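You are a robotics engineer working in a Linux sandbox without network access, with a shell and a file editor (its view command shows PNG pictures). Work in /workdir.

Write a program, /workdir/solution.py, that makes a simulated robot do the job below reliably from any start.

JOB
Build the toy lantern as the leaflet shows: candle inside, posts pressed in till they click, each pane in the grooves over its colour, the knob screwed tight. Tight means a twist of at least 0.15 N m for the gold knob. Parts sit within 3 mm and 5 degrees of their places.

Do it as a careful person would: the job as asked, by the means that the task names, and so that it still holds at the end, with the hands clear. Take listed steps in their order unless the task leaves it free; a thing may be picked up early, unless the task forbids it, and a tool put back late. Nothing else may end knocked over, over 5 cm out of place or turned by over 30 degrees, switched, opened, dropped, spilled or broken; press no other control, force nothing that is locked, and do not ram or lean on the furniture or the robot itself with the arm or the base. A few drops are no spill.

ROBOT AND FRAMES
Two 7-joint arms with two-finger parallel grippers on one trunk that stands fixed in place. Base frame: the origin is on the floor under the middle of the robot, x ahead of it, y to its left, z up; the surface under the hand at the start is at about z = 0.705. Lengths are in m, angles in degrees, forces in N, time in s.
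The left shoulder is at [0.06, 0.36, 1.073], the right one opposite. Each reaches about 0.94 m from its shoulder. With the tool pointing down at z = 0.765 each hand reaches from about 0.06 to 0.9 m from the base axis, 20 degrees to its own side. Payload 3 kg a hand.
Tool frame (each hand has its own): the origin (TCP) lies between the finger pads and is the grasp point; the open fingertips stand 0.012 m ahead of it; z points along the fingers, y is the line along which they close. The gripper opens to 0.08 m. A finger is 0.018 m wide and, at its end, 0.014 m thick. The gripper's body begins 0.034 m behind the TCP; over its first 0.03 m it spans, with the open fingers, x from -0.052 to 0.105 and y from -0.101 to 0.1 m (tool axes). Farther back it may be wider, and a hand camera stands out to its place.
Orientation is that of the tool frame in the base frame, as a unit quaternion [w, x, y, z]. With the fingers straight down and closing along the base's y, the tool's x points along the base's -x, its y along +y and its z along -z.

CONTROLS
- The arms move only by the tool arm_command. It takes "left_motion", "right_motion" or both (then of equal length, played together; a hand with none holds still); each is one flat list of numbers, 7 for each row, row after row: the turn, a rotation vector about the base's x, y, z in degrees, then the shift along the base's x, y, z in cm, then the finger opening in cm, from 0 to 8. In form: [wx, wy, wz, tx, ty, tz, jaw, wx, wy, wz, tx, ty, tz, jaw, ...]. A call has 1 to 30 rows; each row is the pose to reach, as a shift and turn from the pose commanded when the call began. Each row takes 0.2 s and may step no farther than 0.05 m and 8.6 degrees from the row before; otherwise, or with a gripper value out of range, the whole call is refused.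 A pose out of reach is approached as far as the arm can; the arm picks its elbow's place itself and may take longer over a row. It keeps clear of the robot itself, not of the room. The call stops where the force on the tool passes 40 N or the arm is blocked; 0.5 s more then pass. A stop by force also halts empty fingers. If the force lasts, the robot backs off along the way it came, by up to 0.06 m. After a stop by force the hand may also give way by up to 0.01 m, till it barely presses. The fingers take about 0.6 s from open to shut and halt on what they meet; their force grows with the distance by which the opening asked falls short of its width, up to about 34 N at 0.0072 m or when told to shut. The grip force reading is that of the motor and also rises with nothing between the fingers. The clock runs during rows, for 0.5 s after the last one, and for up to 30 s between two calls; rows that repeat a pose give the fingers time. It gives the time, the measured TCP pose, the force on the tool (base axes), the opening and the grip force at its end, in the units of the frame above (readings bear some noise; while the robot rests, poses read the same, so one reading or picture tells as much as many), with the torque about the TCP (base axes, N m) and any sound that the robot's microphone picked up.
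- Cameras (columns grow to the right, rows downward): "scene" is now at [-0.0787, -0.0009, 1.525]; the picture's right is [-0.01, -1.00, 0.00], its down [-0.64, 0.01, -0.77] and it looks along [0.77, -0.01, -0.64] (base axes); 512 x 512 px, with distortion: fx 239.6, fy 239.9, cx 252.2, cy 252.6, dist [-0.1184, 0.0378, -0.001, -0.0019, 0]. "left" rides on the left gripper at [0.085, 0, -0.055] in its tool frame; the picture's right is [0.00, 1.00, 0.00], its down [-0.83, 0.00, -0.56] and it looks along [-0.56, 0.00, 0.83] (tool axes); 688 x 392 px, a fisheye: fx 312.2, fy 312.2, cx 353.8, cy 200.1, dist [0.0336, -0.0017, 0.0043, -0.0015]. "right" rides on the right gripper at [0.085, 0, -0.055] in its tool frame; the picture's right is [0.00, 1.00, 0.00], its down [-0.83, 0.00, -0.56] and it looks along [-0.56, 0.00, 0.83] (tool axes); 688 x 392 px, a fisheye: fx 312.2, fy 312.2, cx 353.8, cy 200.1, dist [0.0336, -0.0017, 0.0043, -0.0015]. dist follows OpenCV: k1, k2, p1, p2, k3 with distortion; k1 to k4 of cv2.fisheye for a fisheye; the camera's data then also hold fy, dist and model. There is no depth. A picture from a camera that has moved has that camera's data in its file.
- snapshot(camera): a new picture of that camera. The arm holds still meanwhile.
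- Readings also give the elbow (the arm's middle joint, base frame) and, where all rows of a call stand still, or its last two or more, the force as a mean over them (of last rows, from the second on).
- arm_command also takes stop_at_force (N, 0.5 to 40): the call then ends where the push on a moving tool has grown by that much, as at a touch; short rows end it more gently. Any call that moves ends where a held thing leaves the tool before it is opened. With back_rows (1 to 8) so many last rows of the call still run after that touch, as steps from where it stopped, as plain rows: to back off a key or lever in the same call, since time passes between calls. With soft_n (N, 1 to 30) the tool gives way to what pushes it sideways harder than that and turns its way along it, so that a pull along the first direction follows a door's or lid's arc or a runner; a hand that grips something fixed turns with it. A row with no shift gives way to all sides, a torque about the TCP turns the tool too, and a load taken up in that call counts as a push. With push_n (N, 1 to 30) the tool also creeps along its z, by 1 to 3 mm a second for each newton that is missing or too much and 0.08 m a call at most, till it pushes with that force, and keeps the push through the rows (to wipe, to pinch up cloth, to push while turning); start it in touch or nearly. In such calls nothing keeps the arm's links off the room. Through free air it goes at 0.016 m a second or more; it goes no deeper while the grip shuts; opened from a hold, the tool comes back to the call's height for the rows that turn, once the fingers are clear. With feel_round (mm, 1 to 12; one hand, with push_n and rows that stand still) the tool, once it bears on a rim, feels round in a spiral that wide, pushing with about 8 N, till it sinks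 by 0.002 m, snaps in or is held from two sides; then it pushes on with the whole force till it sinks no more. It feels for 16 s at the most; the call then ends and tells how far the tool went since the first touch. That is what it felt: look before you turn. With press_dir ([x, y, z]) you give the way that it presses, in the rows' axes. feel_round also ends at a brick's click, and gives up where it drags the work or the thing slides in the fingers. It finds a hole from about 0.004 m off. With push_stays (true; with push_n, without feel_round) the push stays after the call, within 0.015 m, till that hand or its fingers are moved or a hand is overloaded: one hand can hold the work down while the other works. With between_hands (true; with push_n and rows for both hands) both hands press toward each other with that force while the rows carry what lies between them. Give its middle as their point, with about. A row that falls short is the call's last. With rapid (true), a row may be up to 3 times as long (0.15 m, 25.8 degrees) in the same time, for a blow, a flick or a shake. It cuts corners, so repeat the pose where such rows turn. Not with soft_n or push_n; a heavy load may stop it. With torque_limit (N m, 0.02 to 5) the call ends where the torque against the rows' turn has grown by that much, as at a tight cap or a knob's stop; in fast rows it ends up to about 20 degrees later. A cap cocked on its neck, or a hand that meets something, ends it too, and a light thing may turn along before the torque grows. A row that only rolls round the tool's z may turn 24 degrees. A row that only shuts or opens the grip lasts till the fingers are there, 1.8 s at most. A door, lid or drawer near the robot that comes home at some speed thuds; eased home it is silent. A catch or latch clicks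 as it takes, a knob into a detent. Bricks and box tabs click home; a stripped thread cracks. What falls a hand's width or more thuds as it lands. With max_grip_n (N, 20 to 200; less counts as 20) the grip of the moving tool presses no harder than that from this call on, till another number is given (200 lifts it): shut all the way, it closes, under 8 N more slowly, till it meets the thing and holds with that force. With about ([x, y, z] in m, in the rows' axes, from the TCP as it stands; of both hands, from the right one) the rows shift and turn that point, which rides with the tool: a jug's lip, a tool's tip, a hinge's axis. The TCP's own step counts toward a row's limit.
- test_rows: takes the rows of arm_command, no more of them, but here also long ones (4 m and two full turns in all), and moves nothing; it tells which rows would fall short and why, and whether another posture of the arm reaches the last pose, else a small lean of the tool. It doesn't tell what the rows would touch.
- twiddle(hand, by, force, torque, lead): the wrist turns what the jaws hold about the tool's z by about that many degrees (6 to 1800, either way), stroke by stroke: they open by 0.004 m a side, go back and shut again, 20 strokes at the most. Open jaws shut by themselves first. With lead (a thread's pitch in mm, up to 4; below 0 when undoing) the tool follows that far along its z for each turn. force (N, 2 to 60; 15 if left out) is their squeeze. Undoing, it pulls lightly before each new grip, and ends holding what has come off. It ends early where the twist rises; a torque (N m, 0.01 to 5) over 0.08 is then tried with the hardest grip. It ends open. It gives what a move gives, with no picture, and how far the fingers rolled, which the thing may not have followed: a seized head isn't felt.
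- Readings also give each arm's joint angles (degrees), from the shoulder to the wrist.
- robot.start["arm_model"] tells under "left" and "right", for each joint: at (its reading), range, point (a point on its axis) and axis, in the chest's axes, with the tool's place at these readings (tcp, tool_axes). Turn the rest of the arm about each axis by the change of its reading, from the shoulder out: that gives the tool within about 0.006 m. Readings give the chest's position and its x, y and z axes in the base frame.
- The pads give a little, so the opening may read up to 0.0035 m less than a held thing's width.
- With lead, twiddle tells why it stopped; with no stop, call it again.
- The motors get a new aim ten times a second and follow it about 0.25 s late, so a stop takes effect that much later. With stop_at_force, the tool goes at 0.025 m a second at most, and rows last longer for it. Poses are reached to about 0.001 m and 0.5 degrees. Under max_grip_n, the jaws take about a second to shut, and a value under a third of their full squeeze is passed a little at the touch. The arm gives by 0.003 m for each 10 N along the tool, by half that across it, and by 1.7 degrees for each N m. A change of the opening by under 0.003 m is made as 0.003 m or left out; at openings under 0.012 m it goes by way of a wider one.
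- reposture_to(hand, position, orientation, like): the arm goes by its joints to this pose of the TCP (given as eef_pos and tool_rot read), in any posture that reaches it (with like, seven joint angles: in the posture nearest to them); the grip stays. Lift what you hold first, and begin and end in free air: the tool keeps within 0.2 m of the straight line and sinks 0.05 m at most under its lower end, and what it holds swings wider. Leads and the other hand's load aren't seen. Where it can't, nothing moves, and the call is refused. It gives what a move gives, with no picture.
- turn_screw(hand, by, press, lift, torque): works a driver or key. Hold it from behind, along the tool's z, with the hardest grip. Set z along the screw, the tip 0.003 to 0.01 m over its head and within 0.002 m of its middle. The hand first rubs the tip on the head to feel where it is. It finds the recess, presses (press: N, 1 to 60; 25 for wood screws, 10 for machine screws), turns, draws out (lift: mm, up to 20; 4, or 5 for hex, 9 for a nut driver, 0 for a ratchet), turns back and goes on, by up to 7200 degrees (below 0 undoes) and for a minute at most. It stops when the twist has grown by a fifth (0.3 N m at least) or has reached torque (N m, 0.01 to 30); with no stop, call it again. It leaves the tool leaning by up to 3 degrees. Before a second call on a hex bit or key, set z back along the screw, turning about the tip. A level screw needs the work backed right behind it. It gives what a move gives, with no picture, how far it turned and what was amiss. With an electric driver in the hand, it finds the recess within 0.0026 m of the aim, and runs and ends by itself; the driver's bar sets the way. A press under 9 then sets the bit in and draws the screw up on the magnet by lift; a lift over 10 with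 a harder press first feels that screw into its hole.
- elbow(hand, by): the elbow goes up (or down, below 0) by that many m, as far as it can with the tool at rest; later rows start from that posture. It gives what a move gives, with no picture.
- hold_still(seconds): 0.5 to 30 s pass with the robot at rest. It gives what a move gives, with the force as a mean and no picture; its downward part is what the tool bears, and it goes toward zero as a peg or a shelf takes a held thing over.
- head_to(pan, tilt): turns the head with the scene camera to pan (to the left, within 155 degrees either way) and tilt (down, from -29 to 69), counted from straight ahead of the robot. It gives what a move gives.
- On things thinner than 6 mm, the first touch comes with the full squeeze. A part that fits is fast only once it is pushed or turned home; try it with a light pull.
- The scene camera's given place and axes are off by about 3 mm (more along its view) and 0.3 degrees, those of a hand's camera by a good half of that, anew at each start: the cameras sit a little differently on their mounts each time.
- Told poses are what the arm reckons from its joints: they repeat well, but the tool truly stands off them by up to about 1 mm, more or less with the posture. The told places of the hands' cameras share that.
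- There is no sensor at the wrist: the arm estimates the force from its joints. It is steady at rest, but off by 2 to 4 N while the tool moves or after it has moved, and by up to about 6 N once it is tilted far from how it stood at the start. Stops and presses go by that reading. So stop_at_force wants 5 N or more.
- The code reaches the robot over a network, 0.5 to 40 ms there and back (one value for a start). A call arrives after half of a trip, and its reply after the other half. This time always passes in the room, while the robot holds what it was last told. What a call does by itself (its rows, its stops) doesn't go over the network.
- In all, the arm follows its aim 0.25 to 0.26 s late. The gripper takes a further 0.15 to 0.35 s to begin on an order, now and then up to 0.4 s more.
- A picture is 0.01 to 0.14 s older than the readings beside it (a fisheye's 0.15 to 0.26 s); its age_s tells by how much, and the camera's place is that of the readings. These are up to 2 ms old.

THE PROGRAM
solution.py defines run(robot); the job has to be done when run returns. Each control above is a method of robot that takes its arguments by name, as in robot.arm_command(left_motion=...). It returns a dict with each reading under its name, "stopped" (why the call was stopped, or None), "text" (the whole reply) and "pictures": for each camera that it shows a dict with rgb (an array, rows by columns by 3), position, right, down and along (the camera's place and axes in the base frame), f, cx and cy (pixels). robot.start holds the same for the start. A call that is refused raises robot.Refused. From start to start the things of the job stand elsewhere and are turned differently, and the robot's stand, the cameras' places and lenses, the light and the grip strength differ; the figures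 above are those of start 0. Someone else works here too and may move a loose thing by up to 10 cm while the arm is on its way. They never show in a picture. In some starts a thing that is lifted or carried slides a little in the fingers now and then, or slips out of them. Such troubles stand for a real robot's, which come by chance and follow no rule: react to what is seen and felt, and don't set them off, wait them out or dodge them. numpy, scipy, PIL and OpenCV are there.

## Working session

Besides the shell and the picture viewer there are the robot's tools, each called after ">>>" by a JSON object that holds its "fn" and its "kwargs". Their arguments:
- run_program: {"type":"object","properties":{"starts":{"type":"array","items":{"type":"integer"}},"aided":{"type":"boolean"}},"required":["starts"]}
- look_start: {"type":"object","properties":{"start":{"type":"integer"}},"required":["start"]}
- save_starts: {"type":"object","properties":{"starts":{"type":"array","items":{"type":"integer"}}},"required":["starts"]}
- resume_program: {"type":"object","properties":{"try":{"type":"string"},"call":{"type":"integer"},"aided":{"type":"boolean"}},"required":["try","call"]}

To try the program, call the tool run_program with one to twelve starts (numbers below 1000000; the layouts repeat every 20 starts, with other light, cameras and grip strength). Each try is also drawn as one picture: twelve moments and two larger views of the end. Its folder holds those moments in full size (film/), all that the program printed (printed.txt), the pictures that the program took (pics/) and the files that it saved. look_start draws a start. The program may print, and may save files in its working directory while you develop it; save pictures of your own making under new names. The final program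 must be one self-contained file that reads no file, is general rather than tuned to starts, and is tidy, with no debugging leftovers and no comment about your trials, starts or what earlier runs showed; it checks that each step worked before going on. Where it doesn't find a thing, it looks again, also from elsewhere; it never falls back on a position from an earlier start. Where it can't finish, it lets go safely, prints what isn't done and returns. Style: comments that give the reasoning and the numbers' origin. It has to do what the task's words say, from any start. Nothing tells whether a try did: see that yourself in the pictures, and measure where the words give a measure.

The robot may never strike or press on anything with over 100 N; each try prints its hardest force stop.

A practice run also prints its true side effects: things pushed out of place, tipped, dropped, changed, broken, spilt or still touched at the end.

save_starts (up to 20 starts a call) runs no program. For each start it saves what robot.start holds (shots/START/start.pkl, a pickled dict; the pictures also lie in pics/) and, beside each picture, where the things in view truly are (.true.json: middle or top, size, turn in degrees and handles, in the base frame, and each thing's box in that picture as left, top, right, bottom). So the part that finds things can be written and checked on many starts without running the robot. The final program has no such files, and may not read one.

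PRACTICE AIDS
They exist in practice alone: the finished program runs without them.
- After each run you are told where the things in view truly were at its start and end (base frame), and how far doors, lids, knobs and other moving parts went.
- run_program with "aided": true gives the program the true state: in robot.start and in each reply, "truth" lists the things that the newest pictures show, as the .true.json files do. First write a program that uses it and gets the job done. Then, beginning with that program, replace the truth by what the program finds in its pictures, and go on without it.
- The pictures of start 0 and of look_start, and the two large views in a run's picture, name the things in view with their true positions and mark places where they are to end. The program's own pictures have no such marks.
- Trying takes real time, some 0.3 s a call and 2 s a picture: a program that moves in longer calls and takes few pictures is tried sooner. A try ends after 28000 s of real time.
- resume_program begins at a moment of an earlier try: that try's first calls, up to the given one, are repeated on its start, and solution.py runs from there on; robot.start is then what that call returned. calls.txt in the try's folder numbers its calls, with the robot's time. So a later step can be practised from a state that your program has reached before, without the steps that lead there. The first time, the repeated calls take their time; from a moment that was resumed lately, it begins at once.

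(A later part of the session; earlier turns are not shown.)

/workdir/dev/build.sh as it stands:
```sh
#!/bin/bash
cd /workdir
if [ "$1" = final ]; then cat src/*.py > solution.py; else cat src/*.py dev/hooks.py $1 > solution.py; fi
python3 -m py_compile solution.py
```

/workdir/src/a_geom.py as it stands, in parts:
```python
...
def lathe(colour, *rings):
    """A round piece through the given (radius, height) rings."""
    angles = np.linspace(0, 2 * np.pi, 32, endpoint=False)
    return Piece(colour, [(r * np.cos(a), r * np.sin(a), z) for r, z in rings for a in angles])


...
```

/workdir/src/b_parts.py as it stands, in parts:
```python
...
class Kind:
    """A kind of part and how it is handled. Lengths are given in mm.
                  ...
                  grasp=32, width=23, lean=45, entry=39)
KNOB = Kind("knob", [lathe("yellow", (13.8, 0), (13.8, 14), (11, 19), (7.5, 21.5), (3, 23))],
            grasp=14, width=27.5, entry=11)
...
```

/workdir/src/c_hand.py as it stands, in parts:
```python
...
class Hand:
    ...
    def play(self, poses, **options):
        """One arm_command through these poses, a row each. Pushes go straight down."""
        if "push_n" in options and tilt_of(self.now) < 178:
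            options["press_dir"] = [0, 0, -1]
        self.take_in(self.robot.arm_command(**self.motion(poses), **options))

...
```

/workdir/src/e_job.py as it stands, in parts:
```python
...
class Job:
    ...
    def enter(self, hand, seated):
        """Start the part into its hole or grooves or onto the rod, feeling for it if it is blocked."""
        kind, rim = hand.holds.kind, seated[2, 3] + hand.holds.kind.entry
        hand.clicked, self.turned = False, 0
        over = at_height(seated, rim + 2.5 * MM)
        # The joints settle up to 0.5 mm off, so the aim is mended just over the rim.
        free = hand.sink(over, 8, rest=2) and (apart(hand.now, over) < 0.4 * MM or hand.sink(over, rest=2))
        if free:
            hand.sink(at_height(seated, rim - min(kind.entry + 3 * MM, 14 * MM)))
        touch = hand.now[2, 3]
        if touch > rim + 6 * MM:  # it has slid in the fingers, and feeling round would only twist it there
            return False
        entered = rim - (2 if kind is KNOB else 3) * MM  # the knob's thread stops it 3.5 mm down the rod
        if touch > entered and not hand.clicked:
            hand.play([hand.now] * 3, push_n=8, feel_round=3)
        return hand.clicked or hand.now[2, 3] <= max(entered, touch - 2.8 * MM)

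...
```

```bash
cd /workdir && cat dev/t45.py && python3 dev/t45.py 28 2>&1 | tail -80; cat runs/044_start524/states.txt | tail -5; cat dev/resume.py
```

```text
exec(open('/workdir/dev/vis.py').read())
import re,base64
rows=[]
for d in sorted(glob.glob('/workdir/runs/0[2-9]*')):
    if int(d.split('/')[-1][:3])<int((sys.argv+['28'])[1]) or not os.path.exists(d+'/truth.txt') or not os.path.exists(d+'/states.txt'): continue
    log=open(d+'/log.txt').read()
    if '> build_in knob' not in log: continue
    s=log[log.index('> build_in knob'):]
    if '> enter' not in s: continue
    s=s[s.index('> enter'):]; ok=re.search(r'< enter (\w+)',s); s=s[:s.index('< enter')]
    T={}
    for l in open(d+'/truth.txt'):
        c,t=json.loads(l); T[c]={o[0]:o for o in t}
    S=[l.split() for l in open(d+'/states.txt')]
    i=max(k for k,x in enumerate(S) if x[1]=='build_in'); st=pickle.loads(base64.b64decode(next(x for x in S[i:] if x[1]=='enter')[2]))
    h=[h for h in st['hands'] if h['holds']][0]
    L=[]
    for c,p,rest in re.findall(r' c(\d+) t\d+ \w \[(.*?)\](.*)',s):
        p=[float(x) for x in p.split()]; tool=pose(np.array(p[:3])/1000, turn(p[3],p[4],0)@turn(z=p[5])@DOWN)
        depth=((tool@h['grip'])[2,3]-st['base'][2,3])*1000-197
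        t=T.get(int(c),{}).get('gold knob'); L.append((round(depth,1),t and round(t[1][2]*1000),'F' if 'first touch' in rest else ''))
    rows.append((d[-12:],round(180-tilt_of(h['grip'])),L[-2:] if L[-1][2] else L[-1:],ok.group(1)))
print('direct:',sorted((r[2][0][0],r[2][0][1]) for r in rows if len(r[2])==1))
for r in rows:
    if len(r[2])>1: print(*r)
direct: [(np.float64(-3.6), 934), (np.float64(-3.4), 934), (np.float64(-3.4), 934), (np.float64(-3.4), 934), (np.float64(-3.2), 934), (np.float64(-3.1), 934), (np.float64(-3.1), 934), (np.float64(-3.0), 934), (np.float64(-3.0), 934), (np.float64(-2.9), 934), (np.float64(-2.8), 934), (np.float64(-2.8), 934), (np.float64(-2.8), 934), (np.float64(-2.7), 934), (np.float64(-2.7), 934), (np.float64(-2.7), 934), (np.float64(-2.7), 934), (np.float64(-2.6), 934), (np.float64(-2.6), 934), (np.float64(-2.6), 934), (np.float64(-2.5), 934), (np.float64(-2.5), 934), (np.float64(-2.5), 934), (np.float64(-2.5), 934), (np.float64(-2.5), 934), (np.float64(-2.5), 934), (np.float64(-2.5), 934), (np.float64(-2.5), 934), (np.float64(-2.4), 934), (np.float64(-2.4), 934), (np.float64(-2.4), 934), (np.float64(-2.4), 934), (np.float64(-2.4), 934), (np.float64(-2.4), 934), (np.float64(-2.4), 935), (np.float64(-2.3), 934), (np.float64(-2.3), 938), (np.float64(-2.2), 934), (np.float64(-2.1), 934)]
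028_start301 0 [(np.float64(-0.1), 936, ''), (np.float64(-3.3), 934, 'F')] True
028_start302 0 [(np.float64(-1.5), 935, ''), (np.float64(-3.1), 934, 'F')] False
028_start307 1 [(np.float64(0.9), 938, ''), (np.float64(-4.4), 934, 'F')] True
028_start309 0 [(np.float64(1.0), 938, ''), (np.float64(-3.2), 934, 'F')] True
028_start313 0 [(np.float64(1.2), 938, ''), (np.float64(-4.1), 934, 'F')] True
029_start323 30 [(np.float64(-0.8), 936, ''), (np.float64(-2.5), 934, 'F')] True
029_start328 0 [(np.float64(-1.8), 934, ''), (np.float64(-2.1), 934, 'F')] True
029_start338 0 [(np.float64(-1.4), 935, ''), (np.float64(-2.0), 934, 'F')] False
029_start339 0 [(np.float64(0.8), 937, ''), (np.float64(-2.4), 934, 'F')] True
030_start337 45 [(np.float64(-0.9), 936, ''), (np.float64(-3.7), 934, 'F')] True
035_start401 0 [(np.float64(1.7), 938, ''), (np.float64(-3.4), 934, 'F')] True
035_start403 30 [(np.float64(-1.5), 934, ''), (np.float64(-2.1), 934, 'F')] True
035_start404 0 [(np.float64(-0.0), 938, ''), (np.float64(-1.3), 937, 'F')] False
035_start409 0 [(np.float64(0.0), 938, ''), (np.float64(-3.7), 934, 'F')] True
035_start410 0 [(np.float64(1.2), 938, ''), (np.float64(-3.5), 934, 'F')] True
036_start420 0 [(np.float64(-1.9), 934, ''), (np.float64(-2.3), 934, 'F')] True
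036_start434 0 [(np.float64(-0.5), 935, ''), (np.float64(-2.6), 934, 'F')] True
036_start435 0 [(np.float64(-1.1), 936, ''), (np.float64(-4.5), 934, 'F')] True
036_start437 0 [(np.float64(-1.9), 934, ''), (np.float64(-3.1), 934, 'F')] True
039_start510 0 [(np.float64(-1.0), 934, ''), (np.float64(-2.1), 934, 'F')] True
039_start513 0 [(np.float64(-0.7), 936, ''), (np.float64(-4.4), 934, 'F')] True
039_start515 0 [(np.float64(-1.4), 936, ''), (np.float64(-4.6), 934, 'F')] True
039_start518 0 [(np.float64(-1.5), 934, ''), (np.float64(-1.3), 934, 'F')] False
044_start520 0 [(np.float64(-1.1), 936, ''), (np.float64(-3.0), 934, 'F')] True
044_start526 0 [(np.float64(-0.4), 936, ''), (np.float64(-3.6), 934, 'F')] True
044_start527 0 [(np.float64(-1.0), 935, ''), (np.float64(-2.5), 934, 'F')] True
418 enter gASVCwYAAAAAAAB9lCiMBGJhc2WUjBZudW1weS5fY29yZS5tdWx0aWFycmF5lIwMX3JlY29uc3RydWN0lJOUjAVudW1weZSMB25kYXJyYXmUk5RLAIWUQwFilIeUUpQoSwFLBEsEhpRoBYwFZHR5cGWUk5SMAmY4lImIh5RSlChLA4wBPJROTk5K/////0r/////SwB0lGKJQ4B79yMbxMTJPzBkDRpGWO8/U9pHeY8vT79OMIB7RzPlP7+a2w1HWO+/CVnQWcTEyT8Oi0qzyE4RvwKTDr5lL6G//k1XQOKiID+qiWfSmvtOPx0IsQv//+8/DCfR+alV5z8AAAAAAAAAAAAAAAAAAAAAAAAAAAAAAAAAAAAAAADwP5R0lGKMBWJ1aWx0lF2UKEsASwFLAksDSwRLBUsGSwdLCEsJSwpLC2WMBWxvb3NllF2UjAV0cmF5c5R9lChLAWgEaAdLAIWUaAmHlFKUKEsBSwRLBIaUaBGJQ4Ap5ORyxPnvP6LL7oTn96O/AAAAAAAAAAB7tereAl/lP6LL7oTn96M/KeTkcsT57z8AAAAAAAAAAFBx/pOkmsw/AAAAAAAAAAAAAAAAAAAAAAAAAAAAAPA/j8L1KFyP5j8AAAAAAAAAAAAAAAAAAAAAAAAAAAAAAAAAAAAAAADwP5R0lGJLAGgEaAdLAIWUaAmHlFKUKEsBSwRLBIaUaBGJQ4DYctH63f/vPz6Ty8mlVHc/AAAAAAAAAAAdhZcdnu7iPz6Ty8mlVHe/2HLR+t3/7z8AAAAAAAAAAAQRhZd+z9C/AAAAAAAAAAAAAAAAAAAAAAAAAAAAAPA/j8L1KFyP5j8AAAAAAAAAAAAAAAAAAAAAAAAAAAAAAAAAAAAAAADwP5R0lGJ1jAdsZWFmbGV0lF2UaARoB0sAhZRoCYeUUpQoSwFLBEsEhpRoEYlDgM4k10ye+e8/LLD6j6E0pL8AAAAAAAAAAJg8DGAvI+k/K7D6j6E0pD/OJNdMnvnvPwAAAAAAAAAAaZaKYRpgwD8AAAAAAAAAAAAAAAAAAAAAAAAAAAAA8D+PwvUoXI/mPwAAAAAAAAAAAAAAAAAAAAAAAAAAAAAAAAAAAAAAAPA/lHSUYmGMBWhhbmRzlF2UKH2UKIwFbW91bnSUaARoB0sAhZRoCYeUUpQoSwFLBoWUaBGJQzDh7kWwRidKvzdIAyNDK06/Dk40MIoicL9lKmdkoaKmv7G5vI0y6rM/Bj0kHqtIsj+UdJRijANqYXeURz+nCj1wo9cKjAVob2xkc5ROjARncmlwlGgEaAdLAIWUaAmHlFKUKEsBSwRLBIaUaBGJQ4AMQDbjebbrv2ippYrh/98/B3GBhytSZ7/ANmFLkzJWv2N5hJTy/98/Twh4x3226z9bZS4tmtBNv1g9mcGxIjE/A423AkR4YD9D2MNkkh1iv8idSqL2/++/o7vhiBgakT8AAAAAAAAAAAAAAAAAAAAAAAAAAAAAAAAAAAAAAADwP5R0lGJ1fZQoaDNoBGgHSwCFlGgJh5RSlChLAUsGhZRoEYlDMM0xMPyQaVK//Jt3rNT+Rb8OOh/Vgg9hPz9Aa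MU7SbW/nILY6p8jgr/WsUdAQemAv5R0lGJoOksAaDuMBGtub2KUaARoB0sAhZRoCYeUUpQoSwFLBEsEhpRoEYlDgAAAAAAAAPA/AAAAAAAAAAAAAAAAAAAAAA74HHC4qN0/AAAAAAAAAAAAAAAAAADwPwAAAAAAAAAAX8dBCR2zVL8AAAAAAAAAAAAAAAAAAAAAAAAAAAAA8D9u9udCC5HmPwAAAAAAAAAAAAAAAAAAAAAAAAAAAAAAAAAAAAAAAPA/lHSUYoaUaDxoBGgHSwCFlGgJh5RSlChLAUsESwSGlGgRiUOABi5LpHW2679EvYm68P/fv688s5HxJ2c/aa4x+VA7bb803WIZ/P/fv+sWmex7tus/kfIu12u0M7+ejMaT4qnivplinIZ60mK/gPgCJBRsW7+K3+uG9//vvxCRaXbZoJA/AAAAAAAAAAAAAAAAAAAAAAAAAAAAAAAAAAAAAAAA8D+UdJRidWV1Lg==
423 screw gASVCwYAAAAAAAB9lCiMBGJhc2WUjBZudW1weS5fY29yZS5tdWx0aWFycmF5lIwMX3JlY29uc3RydWN0lJOUjAVudW1weZSMB25kYXJyYXmUk5RLAIWUQwFilIeUUpQoSwFLBEsEhpRoBYwFZHR5cGWUk5SMAmY4lImIh5RSlChLA4wBPJROTk5K/////0r/////SwB0lGKJQ4B79yMbxMTJPzBkDRpGWO8/U9pHeY8vT79OMIB7RzPlP7+a2w1HWO+/CVnQWcTEyT8Oi0qzyE4RvwKTDr5lL6G//k1XQOKiID+qiWfSmvtOPx0IsQv//+8/DCfR+alV5z8AAAAAAAAAAAAAAAAAAAAAAAAAAAAAAAAAAAAAAADwP5R0lGKMBWJ1aWx0lF2UKEsASwFLAksDSwRLBUsGSwdLCEsJSwpLC2WMBWxvb3NllF2UjAV0cmF5c5R9lChLAWgEaAdLAIWUaAmHlFKUKEsBSwRLBIaUaBGJQ4Ap5ORyxPnvP6LL7oTn96O/AAAAAAAAAAB7tereAl/lP6LL7oTn96M/KeTkcsT57z8AAAAAAAAAAFBx/pOkmsw/AAAAAAAAAAAAAAAAAAAAAAAAAAAAAPA/j8L1KFyP5j8AAAAAAAAAAAAAAAAAAAAAAAAAAAAAAAAAAAAAAADwP5R0lGJLAGgEaAdLAIWUaAmHlFKUKEsBSwRLBIaUaBGJQ4DYctH63f/vPz6Ty8mlVHc/AAAAAAAAAAAdhZcdnu7iPz6Ty8mlVHe/2HLR+t3/7z8AAAAAAAAAAAQRhZd+z9C/AAAAAAAAAAAAAAAAAAAAAAAAAAAAAPA/j8L1KFyP5j8AAAAAAAAAAAAAAAAAAAAAAAAAAAAAAAAAAAAAAADwP5R0lGJ1jAdsZWFmbGV0lF2UaARoB0sAhZRoCYeUUpQoSwFLBEsEhpRoEYlDgM4k10ye+e8/LLD6j6E0pL8AAAAAAAAAAJg8DGAvI+k/K7D6j6E0pD/OJNdMnvnvPwAAAAAAAAAAaZaKYRpgwD8AAAAAAAAAAAAAAAAAAAAAAAAAAAAA8D+PwvUoXI/mPwAAAAAAAAAAAAAAAAAAAAAAAAAAAAAAAAAAAAAAAPA/lHSUYmGMBWhhbmRzlF2UKH2UKIwFbW91bnSUaARoB0sAhZRoCYeUUpQoSwFLBoWUaBGJQzDh7kWwRidKvzdIAyNDK06/Dk40MIoicL9lKmdkoaKmv7G5vI0y6rM/Bj0kHqtIsj+UdJRijANqYXeURz+nCj1wo9cKjAVob2xkc5ROjARncmlwlGgEaAdLAIWUaAmHlFKUKEsBSwRLBIaUaBGJQ4AMQDbjebbrv2ippYrh/98/B3GBhytSZ7/ANmFLkzJWv2N5hJTy/98/Twh4x3226z9bZS4tmtBNv1g9mcGxIjE/A423AkR4YD9D2MNkkh1iv8idSqL2/++/o7vhiBgakT8AAAAAAAAAAAAAAAAAAAAAAAAAAAAAAAAAAAAAAADwP5R0lGJ1fZQoaDNoBGgHSwCFlGgJh5RSlChLAUsGhZRoEYlDMM0xMPyQaVK//Jt3rNT+Rb8OOh/Vgg9hPz9AaMU7SbW/nILY6p8jgr/WsUdAQemAv5R0lGJoOksAaDuMBGtub2KUaARoB0sAhZRoCYeUUpQoSwFLBEsEhpRoEYlDgAAAAAAAAPA/AAAAAAAAAAAAAAAAAAAAAA74HHC4qN0/AAAAAAAAAAAAAAAAAADwPwAAAAAAAAAAX8dBCR2zVL8AAAAAAAAAAAAAAAAAAAAAAAAAAAAA8D9u9udCC5HmPwAAAAAAAAAAAAAAAAAAAAAAAAAAAAAAAAAAAAAAAPA/lHSUYoaUaDxoBGgHSwCFlGgJh5RSlChLAUsESwSGlGgRiUOABi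5LpHW2679EvYm68P/fv688s5HxJ2c/aa4x+VA7bb803WIZ/P/fv+sWmex7tus/kfIu12u0M7+ejMaT4qnivplinIZ60mK/gPgCJBRsW7+K3+uG9//vvxCRaXbZoJA/AAAAAAAAAAAAAAAAAAAAAAAAAAAAAAAAAAAAAAAA8D+UdJRidWV1Lg==
612 aim gASVCwYAAAAAAAB9lCiMBGJhc2WUjBZudW1weS5fY29yZS5tdWx0aWFycmF5lIwMX3JlY29uc3RydWN0lJOUjAVudW1weZSMB25kYXJyYXmUk5RLAIWUQwFilIeUUpQoSwFLBEsEhpRoBYwFZHR5cGWUk5SMAmY4lImIh5RSlChLA4wBPJROTk5K/////0r/////SwB0lGKJQ4CLoa1JIN3JP6w3EAgGV+8/AAAAAAAAAAAmc6nHWTDlP6w3EAgGV++/jKGtSSDdyT8AAAAAAAAAANj1ua5A66C/AAAAAAAAAAAAAAAAAAAAAAAAAAAAAPA/BbAB2DlT5z8AAAAAAAAAAAAAAAAAAAAAAAAAAAAAAAAAAAAAAADwP5R0lGKMBWJ1aWx0lF2UKEsASwFLAksDSwRLBUsGSwdLCEsJSwpLC2WMBWxvb3NllF2UjAV0cmF5c5R9lChLAWgEaAdLAIWUaAmHlFKUKEsBSwRLBIaUaBGJQ4Ap5ORyxPnvP6LL7oTn96O/AAAAAAAAAAB7tereAl/lP6LL7oTn96M/KeTkcsT57z8AAAAAAAAAAFBx/pOkmsw/AAAAAAAAAAAAAAAAAAAAAAAAAAAAAPA/j8L1KFyP5j8AAAAAAAAAAAAAAAAAAAAAAAAAAAAAAAAAAAAAAADwP5R0lGJLAGgEaAdLAIWUaAmHlFKUKEsBSwRLBIaUaBGJQ4DYctH63f/vPz6Ty8mlVHc/AAAAAAAAAAAdhZcdnu7iPz6Ty8mlVHe/2HLR+t3/7z8AAAAAAAAAAAQRhZd+z9C/AAAAAAAAAAAAAAAAAAAAAAAAAAAAAPA/j8L1KFyP5j8AAAAAAAAAAAAAAAAAAAAAAAAAAAAAAAAAAAAAAADwP5R0lGJ1jAdsZWFmbGV0lF2UaARoB0sAhZRoCYeUUpQoSwFLBEsEhpRoEYlDgM4k10ye+e8/LLD6j6E0pL8AAAAAAAAAAJg8DGAvI+k/K7D6j6E0pD/OJNdMnvnvPwAAAAAAAAAAaZaKYRpgwD8AAAAAAAAAAAAAAAAAAAAAAAAAAAAA8D+PwvUoXI/mPwAAAAAAAAAAAAAAAAAAAAAAAAAAAAAAAAAAAAAAAPA/lHSUYmGMBWhhbmRzlF2UKH2UKIwFbW91bnSUaARoB0sAhZRoCYeUUpQoSwFLBoWUaBGJQzDh7kWwRidKvzdIAyNDK06/Dk40MIoicL9lKmdkoaKmv7G5vI0y6rM/Bj0kHqtIsj+UdJRijANqYXeURz+0euFHrhR7jAVob2xkc5ROjARncmlwlGgEaAdLAIWUaAmHlFKUKEsBSwRLBIaUaBGJQ4AMQDbjebbrv2ippYrh/98/B3GBhytSZ7/ANmFLkzJWv2N5hJTy/98/Twh4x3226z9bZS4tmtBNv1g9mcGxIjE/A423AkR4YD9D2MNkkh1iv8idSqL2/++/o7vhiBgakT8AAAAAAAAAAAAAAAAAAAAAAAAAAAAAAAAAAAAAAADwP5R0lGJ1fZQoaDNoBGgHSwCFlGgJh5RSlChLAUsGhZRoEYlDMM0xMPyQaVK//Jt3rNT+Rb8OOh/Vgg9hPz9AaMU7SbW/nILY6p8jgr/WsUdAQemAv5R0lGJoOksAaDuMBGtub2KUaARoB0sAhZRoCYeUUpQoSwFLBEsEhpRoEYlDgAAAAAAAAPA/AAAAAAAAAAAAAAAAAAAAALmVbNkyzec/AAAAAAAAAAAAAAAAAADwPwAAAAAAAAAAqZxZBTz10r8AAAAAAAAAAAAAAAAAAAAAAAAAAAAA8D9AWYtibLfmPwAAAAAAAAAAAAAAAAAAAAAAAAAAAAAAAAAAAAAAAPA/lHSUYoaUaDxoBGgHSwCFlGgJh5RSlChLAUsESwSGlGgRiUOAx7MPOe//778AAAAAAAAAAEI/8BhIYnC/M+8GdPxLNr8AAAAAAAAAAAAAAAAAAPA/AAAAAAAAAAAAAAAAAAAAAEI/8BhIYnA/AAAAAAAAAADHsw857//vv0Oej4y9640/AAAAAAAAAAAAAAAAAAAAAAAAAAAAAAAAAAAAAAAA8D+UdJRidWV1Lg==
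619 enter gASVCwYAAAAAAAB9lCiMBGJhc2WUjBZudW1weS5fY29yZS5tdWx0aWFycmF5lIwMX3JlY29uc3RydWN0lJOUjAVudW1weZSMB25kYXJyYXmUk5RLAIWUQwFilIeUUpQoSwFLBEsEhpRoBYwFZHR5cGWUk5SMAmY4lImIh5RSlChLA4wBPJROTk5K/////0r/////SwB0lGKJQ4C0IQki9WPJP4WVs7E2Xe8/OQ1aTfWqJD/OHQVxeDblP+ryRY02Xe+/woyThfVjyT9TKHvo4Hk4v3MZrkkE+KC/WDBC0CEKOr/BB48q9xcVv8Ua4tP//+8/lFali2hS5z8AAAAAAAAAAAAAAAAAAAAAAAAAAAAAAAAAAAAAAADwP5R0lGKMBWJ1aWx0lF2UKEsASwFLAksDSwRLBUsGSwdLCEsJSwpLC2WMBWxvb3NllF2UjAV0cmF5c5R9lChLAWgEaAdLAIWUaAmHlFKUKEsBSwRLBIaUaBGJQ4Ap5ORyxPnvP6LL7oTn96O/AAAAAAAAAAB7tereAl/lP6LL7oTn96M/KeTkcsT57z8AAAAAAAAAAFBx/pOkmsw/AAAAAAAAAAAAAAAAAAAAAAAAAAAAAPA/j8L1KFyP5j8AAAAAAAAAAAAAAAAAAAAAAAAAAAAAAAAAAAAAAADwP5R0lGJLAGgEaAdLAIWUaAmHlFKUKEsBSwRLBIaUaBGJQ4DYctH63f/vPz6Ty8mlVHc/AAAAAAAAAAAdhZcdnu7iPz6Ty8mlVHe/2HLR+t3/7z8AAAAAAAAAAAQRhZd+z9C/AAAAAAAAAAAAAAAAAAAAAAAAAAAAAPA/j8L1KFyP5j8AAAAAAAAAAAAAAAAAAAAAAAAAAAAAAAAAAAAAAADwP5R0lGJ1jAdsZWFmbGV0lF2UaARoB0sAhZRoCYeUUpQoSwFLBEsEhpRoEYlDgM4k10ye+e8/LLD6j6E0pL8AAAAAAAAAAJg8DGAvI+k/K7D6j6E0pD/OJNdMnvnvPwAAAAAAAAAAaZaKYRpgwD8AAAAAAAAAAAAAAAAAAAAAAAAAAAAA8D+PwvUoXI/mPwAAAAAAAAAAAAAAAAAAAAAAAAAAAAAAAAAAAAAAAPA/lHSUYmGMBWhhbmRzlF2UKH2UKIwFbW91bnSUaARoB0sAhZRoCYeUUpQoSwFLBoWUaBGJQzDh7kWwRidKvzdIAyNDK06/Dk40MIoicL9lKmdkoaKmv7G5vI0y6rM/Bj0kHqtIsj+UdJRijANqYXeURz+0euFHrhR7jAVob2xkc5ROjARncmlwlGgEaAdLAIWUaAmHlFKUKEsBSwRLBIaUaBGJQ4AMQDbjebbrv2ippYrh/98/B3GBhytSZ7/ANmFLkzJWv2N5hJTy/98/Twh4x3226z9bZS4tmtBNv1g9mcGxIjE/A423AkR4YD9D2MNkkh1iv8idSqL2/++/o7vhiBgakT8AAAAAAAAAAAAAAAAAAAAAAAAAAAAAAAAAAAAAAADwP5R0lGJ1fZQoaDNoBGgHSwCFlGgJh5RSlChLAUsGhZRoEYlDMM0xMPyQaVK//Jt3rNT+Rb8OOh/Vgg9hPz9AaMU7SbW/nILY6p8jgr/WsUdAQemAv5R0lGJoOksAaDuMBGtub2KUaARoB0sAhZRoCYeUUpQoSwFLBEsEhpRoEYlDgAAAAAAAAPA/AAAAAAAAAAAAAAAAAAAAALmVbNkyzec/AAAAAAAAAAAAAAAAAADwPwAAAAAAAAAAqZxZBTz10r8AAAAAAAAAAAAAAAAAAAAAAAAAAAAA8D9AWYtibLfmPwAAAAAAAAAAAAAAAAAAAAAAAAAAAAAAAAAAAAAAAPA/lHSUYoaUaDxoBGgHSwCFlGgJh5RSlChLAUsESwSGlGgRiUOA1XohZe7/779eLlhsyUhLvgg7+l2EyHC/ujQwlAhcZL9Sdd1ckGWOvvT1RP///+8/llNSuylaCz8QGnee0ujOPi15jF2EyHA/+0KNkTpaCz9IcWZk7v/vv0h4yi58hYw/AAAAAAAAAAAAAAAAAAAAAAAAAAAAAAAAAAAAAAAA8D+UdJRidWV1Lg==
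624 screw gASVCwYAAAAAAAB9lCiMBGJhc2WUjBZudW1weS5fY29yZS5tdWx0aWFycmF5lIwMX3JlY29uc3RydWN0lJOUjAVudW1weZSMB25kYXJyYXmUk5RLAIWUQwFilIeUUpQoSwFLBEsEhpRoBYwFZHR5cGWUk5SMAmY4lImIh5RSlChLA4wBPJROTk5K/////0r/////SwB0lGKJQ4C0IQki9WPJP4WVs7E2Xe8/OQ1aTfWqJD/OHQVxeDblP+ryRY02Xe+/woyThfVjyT9TKHvo4Hk4v3MZrkkE+KC/WDBC0CEKOr/BB48q9xcVv8Ua4tP//+8/lFali2hS5z8AAAAAAAAAAAAAAAAAAAAAAAAAAAAAAAAAAAAAAADwP5R0lGKMBWJ1aWx0lF2UKEsASwFLAksDSwRLBUsGSwdLCEsJSwpLC2WMBWxvb3NllF2UjAV0cmF5c5R9lChLAWgEaAdLAIWUaAmHlFKUKEsBSwRLBIaUaBGJQ4Ap5ORyxPnvP6LL7oTn96O/AAAAAAAAAAB7tereAl/lP6LL7oTn96M/KeTkcsT57z8AAAAAAAAAAFBx/pOkmsw/AAAAAAAAAAAAAAAAAAAAAAAAAAAAAPA/j8L1KFyP5j8AAAAAAAAAAAAAAAAAAAAAAAAAAAAAAAAAAAAAAADwP5R0lGJLAGgEaAdLAIWUaAmHlFKUKEsBSwRLBIaUaBGJQ4DYctH63f/vPz6Ty8mlVHc/AAAAAAAAAAAdhZcdnu7iPz6Ty8mlVHe/2HLR+t3/7z8AAAAAAAAAAAQRhZd+z9C/AAAAAAAAAAAAAAAAAAAAAAAAAAAAAPA/j8L1KFyP5j8AAAAAAAAAAAAAAAAAAAAAAAAAAAAAAAAAAAAAAADwP5R0lGJ1jAdsZWFmbGV0lF2UaARoB0sAhZRoCYeUUpQoSwFLBEsEhpRoEYlDgM4k10ye+e8/LLD6j6E0pL8AAAAAAAAAAJg8DGAvI+k/K7D6j6E0pD/OJNdMnvnvPwAAAAAAAAAAaZaKYRpgwD8AAAAAAAAAAAAAAAAAAAAAAAAAAAAA8D+PwvUoXI/mPwAAAAAAAAAAAAAAAAAAAAAAAAAAAAAAAAAAAAAAAPA/lHSUYmGMBWhhbmRzlF2UKH2UKIwFbW91bnSUaARoB0sAhZRoCYeUUpQoSwFLBoWUaBGJQzDh7kWwRidKvzdIAyNDK06/Dk40MIoicL9lKmdkoaKmv7G5vI0y6rM/Bj0kHqtIsj+UdJRijANqYXeURz+0euFHrhR7jAVob2xkc5ROjARncmlwlGgEaAdLAIWUaAmHlFKUKEsBSwRLBIaUaBGJQ4AMQDbjebbrv2ippYrh/98/B3GBhytSZ7/ANmFLkzJWv2N5hJTy/98/Twh4x3226z9bZS4tmtBNv1g9mcGxIjE/A423AkR4YD9D2MNkkh1iv8idSqL2/++/o7vhiBgakT8AAAAAAAAAAAAAAAAAAAAAAAAAAAAAAAAAAAAAAADwP5R0lGJ1fZQoaDNoBGgHSwCFlGgJh5RSlChLAUsGhZRoEYlDMM0xMPyQaVK//Jt3rNT+Rb8OOh/Vgg9hPz9AaMU7SbW/nILY6p8jgr/WsUdAQemAv5R0lGJoOksAaDuMBGtub2KUaARoB0sAhZRoCYeUUpQoSwFLBEsEhpRoEYlDgAAAAAAAAPA/AAAAAAAAAAAAAAAAAAAAALmVbNkyzec/AAAAAAAAAAAAAAAAAADwPwAAAAAAAAAAqZxZBTz10r8AAAAAAAAAAAAAAAAAAAAAAAAAAAAA8D9AWYtibLfmPwAAAAAAAAAAAAAAAAAAAAAAAAAAAAAAAAAAAAAAAPA/lHSUYoaUaDxoBGgHSwCFlGgJh5RSlChLAUsESwSGlGgRiUOA1XohZe7/779eLlhsyUhLvgg7+l2EyHC/ujQwlAhcZL9Sdd1ckGWOvvT1RP///+8/llNSuylaCz8QGnee0ujOPi15jF2EyHA/+0KNkTpaCz9IcWZk7v/vv0h4yi58hYw/AAAAAAAAAAAAAAAAAAAAAAAAAAAAAAAAAAAAAAAA8D+UdJRidWV1Lg==
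# usage: resume.py run call  -> builds solution.py that goes on from the state saved at that call (build_in states)
import sys,subprocess
run,call=sys.argv[1:3]
L=[l.split() for l in open(f'/workdir/runs/{run}/states.txt')]
print([(l[0],l[1]) for l in L if l[1]=='build_in'])
l=[l for l in L if l[0]==call][0]
extra=open(sys.argv[3]).read() if len(sys.argv)>3 else ''
open('/workdir/dev/r.py','w').write(f"\nJob.begin = lambda self: _restore(self, {l[2]!r})\n_STATE = {l[2]!r}\n"+extra)
subprocess.run(['/workdir/dev/build.sh','dev/r.py'])
```

```bash
cd /workdir && python3 - <<'E'
import re
p='src/b_parts.py'; s=open(p).read()
s=s.replace('''KNOB = Kind("knob", [lathe("yellow", (13.8, 0), (13.8, 14), (11, 19), (7.5, 21.5), (3, 23))],''','''KNOB = Kind("knob", [lathe("yellow", (13.1, 0.5), (14, 4), (14, 14), (11.2, 19), (7.5, 21.5), (3, 23))],''')
open(p,'w').write(s)
p='src/e_job.py'; s=open(p).read()
old='''        if touch > entered and not hand.clicked:
            hand.play([hand.now] * 3, push_n=8, feel_round=3)
'''
new='''        if (touch > entered or kind is KNOB) and not hand.clicked:  # so short a way is not told by the height alone
            hand.play([hand.now] * 3, push_n=8, feel_round=3)
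'''
assert old in s
s=s.replace(old,new)
open(p,'w').write(s)
E
grep -n "KNOB.points\|kind.points\|\.top\b" src/*.py | cut -c1-170; cut -d' ' -f1,2 runs/044_start524/states.txt | grep build_in | tail -2
```

```text
src/b_parts.py:25:        self.top = self.points[:, 2].max()
src/d_scene.py:15:        return carry(self.place, self.kind.points)[:, 2]
src/d_scene.py:33:                ways += across + [(yaw, 180 + lean, kind.top - height) for yaw, lean, height in across]
src/d_scene.py:93:    return [at_height(middle, z + kind.points[:, 1].max()) @ inverse(kind.middle) for z in (TABLE_Z, TRAY_Z)]
src/d_scene.py:256:            return RACK_Z + POST.top
src/d_scene.py:291:            return candidates(kind.shape, views, TRAY_Z + kind.points[:, 1].max(), rotations, 20)
src/e_job.py:31:            points = carry(hand.grip, hand.holds.kind.points)
src/e_job.py:33:        return self.scene.top() + depth
src/e_job.py:309:                part.place = pose([*spot, TABLE_Z - kind.points[:, 2].min()], part.place[:3, :3])
src/e_job.py:329:        hand.rise(max(grasp.kind.top - grasp.kind.grasp, 0) + 22 * MM, rest=SETTLE)
src/e_job.py:513:        height = max(seat_now[2, 3] + kind.top + 42 * MM, self.cruise(hand, tool_at(UP, 0)))
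369 build_in
398 build_in
```

```bash
cd /workdir && python3 dev/resume.py 044_start524 398 | cut -c1-300
```

```text
[('46', 'build_in'), ('71', 'build_in'), ('96', 'build_in'), ('121', 'build_in'), ('146', 'build_in'), ('171', 'build_in'), ('200', 'build_in'), ('227', 'build_in'), ('254', 'build_in'), ('281', 'build_in'), ('304', 'build_in'), ('369', 'build_in'), ('398', 'build_in')]
```

>>> {"fn": "resume_program", "kwargs": {"try": "044_start524", "call": 398, "aided": true}}

```text
start 524: the program ran to its end; ended at 737 s after 112 calls; force stops 0; side effects: none; picture: runs/045_start524/film.png
truly, at the start (base frame, m): lantern base middle [0.661, -0.03, 0.72], turned 102.0 degrees; toy candle middle [0.582, 0.346, 0.734], turned -83.0 degrees; red picture pane middle [0.682, -0.26, 0.759], turned -90.0 degrees; yellow picture pane middle [0.622, -0.26, 0.759], turned -90.0 degrees; yellow picture pane middle [0.502, -0.26, 0.759], turned -90.0 degrees; red picture pane middle [0.562, -0.26, 0.759], turned -90.0 degrees; square lantern roof middle [0.534, -0.402, 0.758], turned -90.0 degrees; green lantern bead middle [0.507, 0.451, 0.713], turned 124.0 degrees; round lantern roof middle [0.676, -0.373, 0.724], turned -42.0 degrees; lantern post middle [0.665, 0.315, 0.774], turned -88.0 degrees; lantern post middle [0.667, 0.255, 0.774], turned -88.0 degrees; lantern post middle [0.669, 0.195, 0.774], turned -88.0 degrees; lantern post middle [0.671, 0.135, 0.774], turned -88.0 degrees; gold knob middle [0.462, 0.0, 0.716], turned 81.0 degrees; tray of lantern panes middle [0.59, -0.34, 0.716], turned -90.0 degrees; tray of lantern posts middle [0.608, 0.223, 0.715], turned -88.0 degrees
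truly, at the end (base frame, m): lantern base middle [0.661, -0.031, 0.72], turned 103.0 degrees; yellow picture pane middle [0.671, -0.072, 0.778], turned -167.0 degrees; yellow picture pane middle [0.652, 0.009, 0.778], turned -167.0 degrees; red picture pane middle [0.62, -0.041, 0.778], turned -77.0 degrees; square lantern roof middle [0.661, -0.032, 0.878], turned -77.0 degrees; green lantern bead middle [0.662, -0.032, 0.879], turned 138.0 degrees; round lantern roof middle [0.662, -0.033, 0.901], turned -41.0 degrees; lantern post middle [0.611, 0.0, 0.777], turned 13.0 degrees; lantern post middle [0.63, -0.082, 0.777], turned 13.0 degrees; lantern post middle [0.712, -0.063, 0.777], turned 13.0 degrees; lantern post middle [0.693, 0.019, 0.777], turned -77.0 degrees; gold knob middle [0.661, -0.032, 0.926], turned -126.0 degrees; tray of lantern panes middle [0.59, -0.34, 0.716], turned -90.0 degrees; tray of lantern posts middle [0.608, 0.223, 0.715], turned -88.0 degrees; middle birch drawer middle [0.581, -0.428, 0.591], slid to 0.0 (shut 0.0, open 0.304)
truly, parts that move: top grey drawer slides from 0 (shut) to 296 (open) mm: 0 at the start, 0 to 0 on the way, 0 at the end; left birch drawer slides from 0 (shut) to 304 (open) mm: 0 at the start, 0 to 0 on the way, 0 at the end; middle birch drawer slides from 0 (shut) to 304 (open) mm: 0 at the start, 0 to 0 on the way, 0 at the end
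The lantern is built and its knob is tight.
```

```bash
cd /workdir && ls runs | tail -3 && grep -n -A14 "> enter" runs/045_start524/log.txt | cut -c1-190 | head -40; python3 dev/t33.py 045_ 2>&1 | tail -12
```

```text
044_start528
044_start529
045_start524
34:> enter right 
35-    c22 t595 r [663.5 -32.2 943.9 0.2 0.3 -168.4] F 0.5 -0.9 -0.2 Tz 0.06 w 27.3   T[0, 0, 3] tilt 1 G 29.3 E 128 J -5 39 42 92 -29 60 -147
36-    c23 t597 r [663.4 -33.4 943.7 0.2 0.3 -168.4] F 0.6 -0.3 0.0 Tz 0.05 w 27.3   T[0, 0, 3] tilt 1 G 29.1 E 128 J -5 39 42 92 -29 60 -147
37-    c24 t598 r [663.5 -33.1 940.1 0.2 0.3 -168.3] F 0.1 -0.9 0.5 Tz 0.18 w 27.3 row 5 (right hand): TOUCH  T[0, 0, 3] tilt 1 G 29.1 E 128 J -5 40 42 92 -29 60 -147
38-    c25 t615 r [662.4 -32.5 936.1 -0.1 0.1 -168.7] F 1.1 -5.6 9.1 Tz 0.04 w 26.9  ['the right tool went since the first touch: [-0.0009, 0.0004, -0.0036]'] T[0, -1, 2] tilt 0 G 28.7 E 128
39-< enter True 
40-> press_home right 
41-    c26 t616 r [662.7 -32.6 936.1 -0.1 0.2 -168.1] F -1.8 -4.4 5.7 Tz 0.06 w 26.9   T[-1, -1, 2] tilt 0 G 28.7 E 128 J -4 40 41 92 -29 60 -147
42-    c27 t618 r [662.5 -32.4 936.0 0.2 0.2 152.0] F 1.3 -1.2 6.5 Tz 0.37 w 26.9   T[-1, 0, 2] tilt 0 G 28.9 E 128 J 0 37 34 93 -23 58 -110
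43-< press_home True 
44-> screw right
45-    c28 t620 r [662.4 -31.9 935.5 -0.0 -0.7 -8.0] F -1.8 -1.6 5.6 Tz -0.06 w 26.9   T[0, 0, 2] tilt 0 G 29.3 E 130 J 23 32 6 94 -4 54 39
46-    c29 t621 r [662.5 -31.7 935.3 -0.5 -0.3 -69.8] F -0.8 -2.4 5.7 Tz 0.05 w 26.9   T[0, -1, 2] tilt 0 G 29.4 E 130 J 32 32 -4 93 2 55 97
47-> regrip right 
48-    c30 t622 r [662.4 -31.9 935.4 -0.5 -0.2 -69.8] F 0.7 -1.7 -1.9 Tz 0.04 w 26.9   T[0, 0, 2] tilt 0 G 29.5 E 130 J 32 32 -4 93 2 55 97
045_start524 r cw 0.12 ccw 0.08 other 0.10 final 2171 n 11 T end 0.22 (n 9) base turned 1 w 26.9 2168:0.22
[(2146, np.float64(0.01), 1), (2158, np.float64(-0.0), 1), (2167, np.float64(0.4), 1), (2170, np.float64(0.2), 8)]
```

```bash
cd /workdir && dev/build.sh dev/none.py
```

```text
(no output)
```

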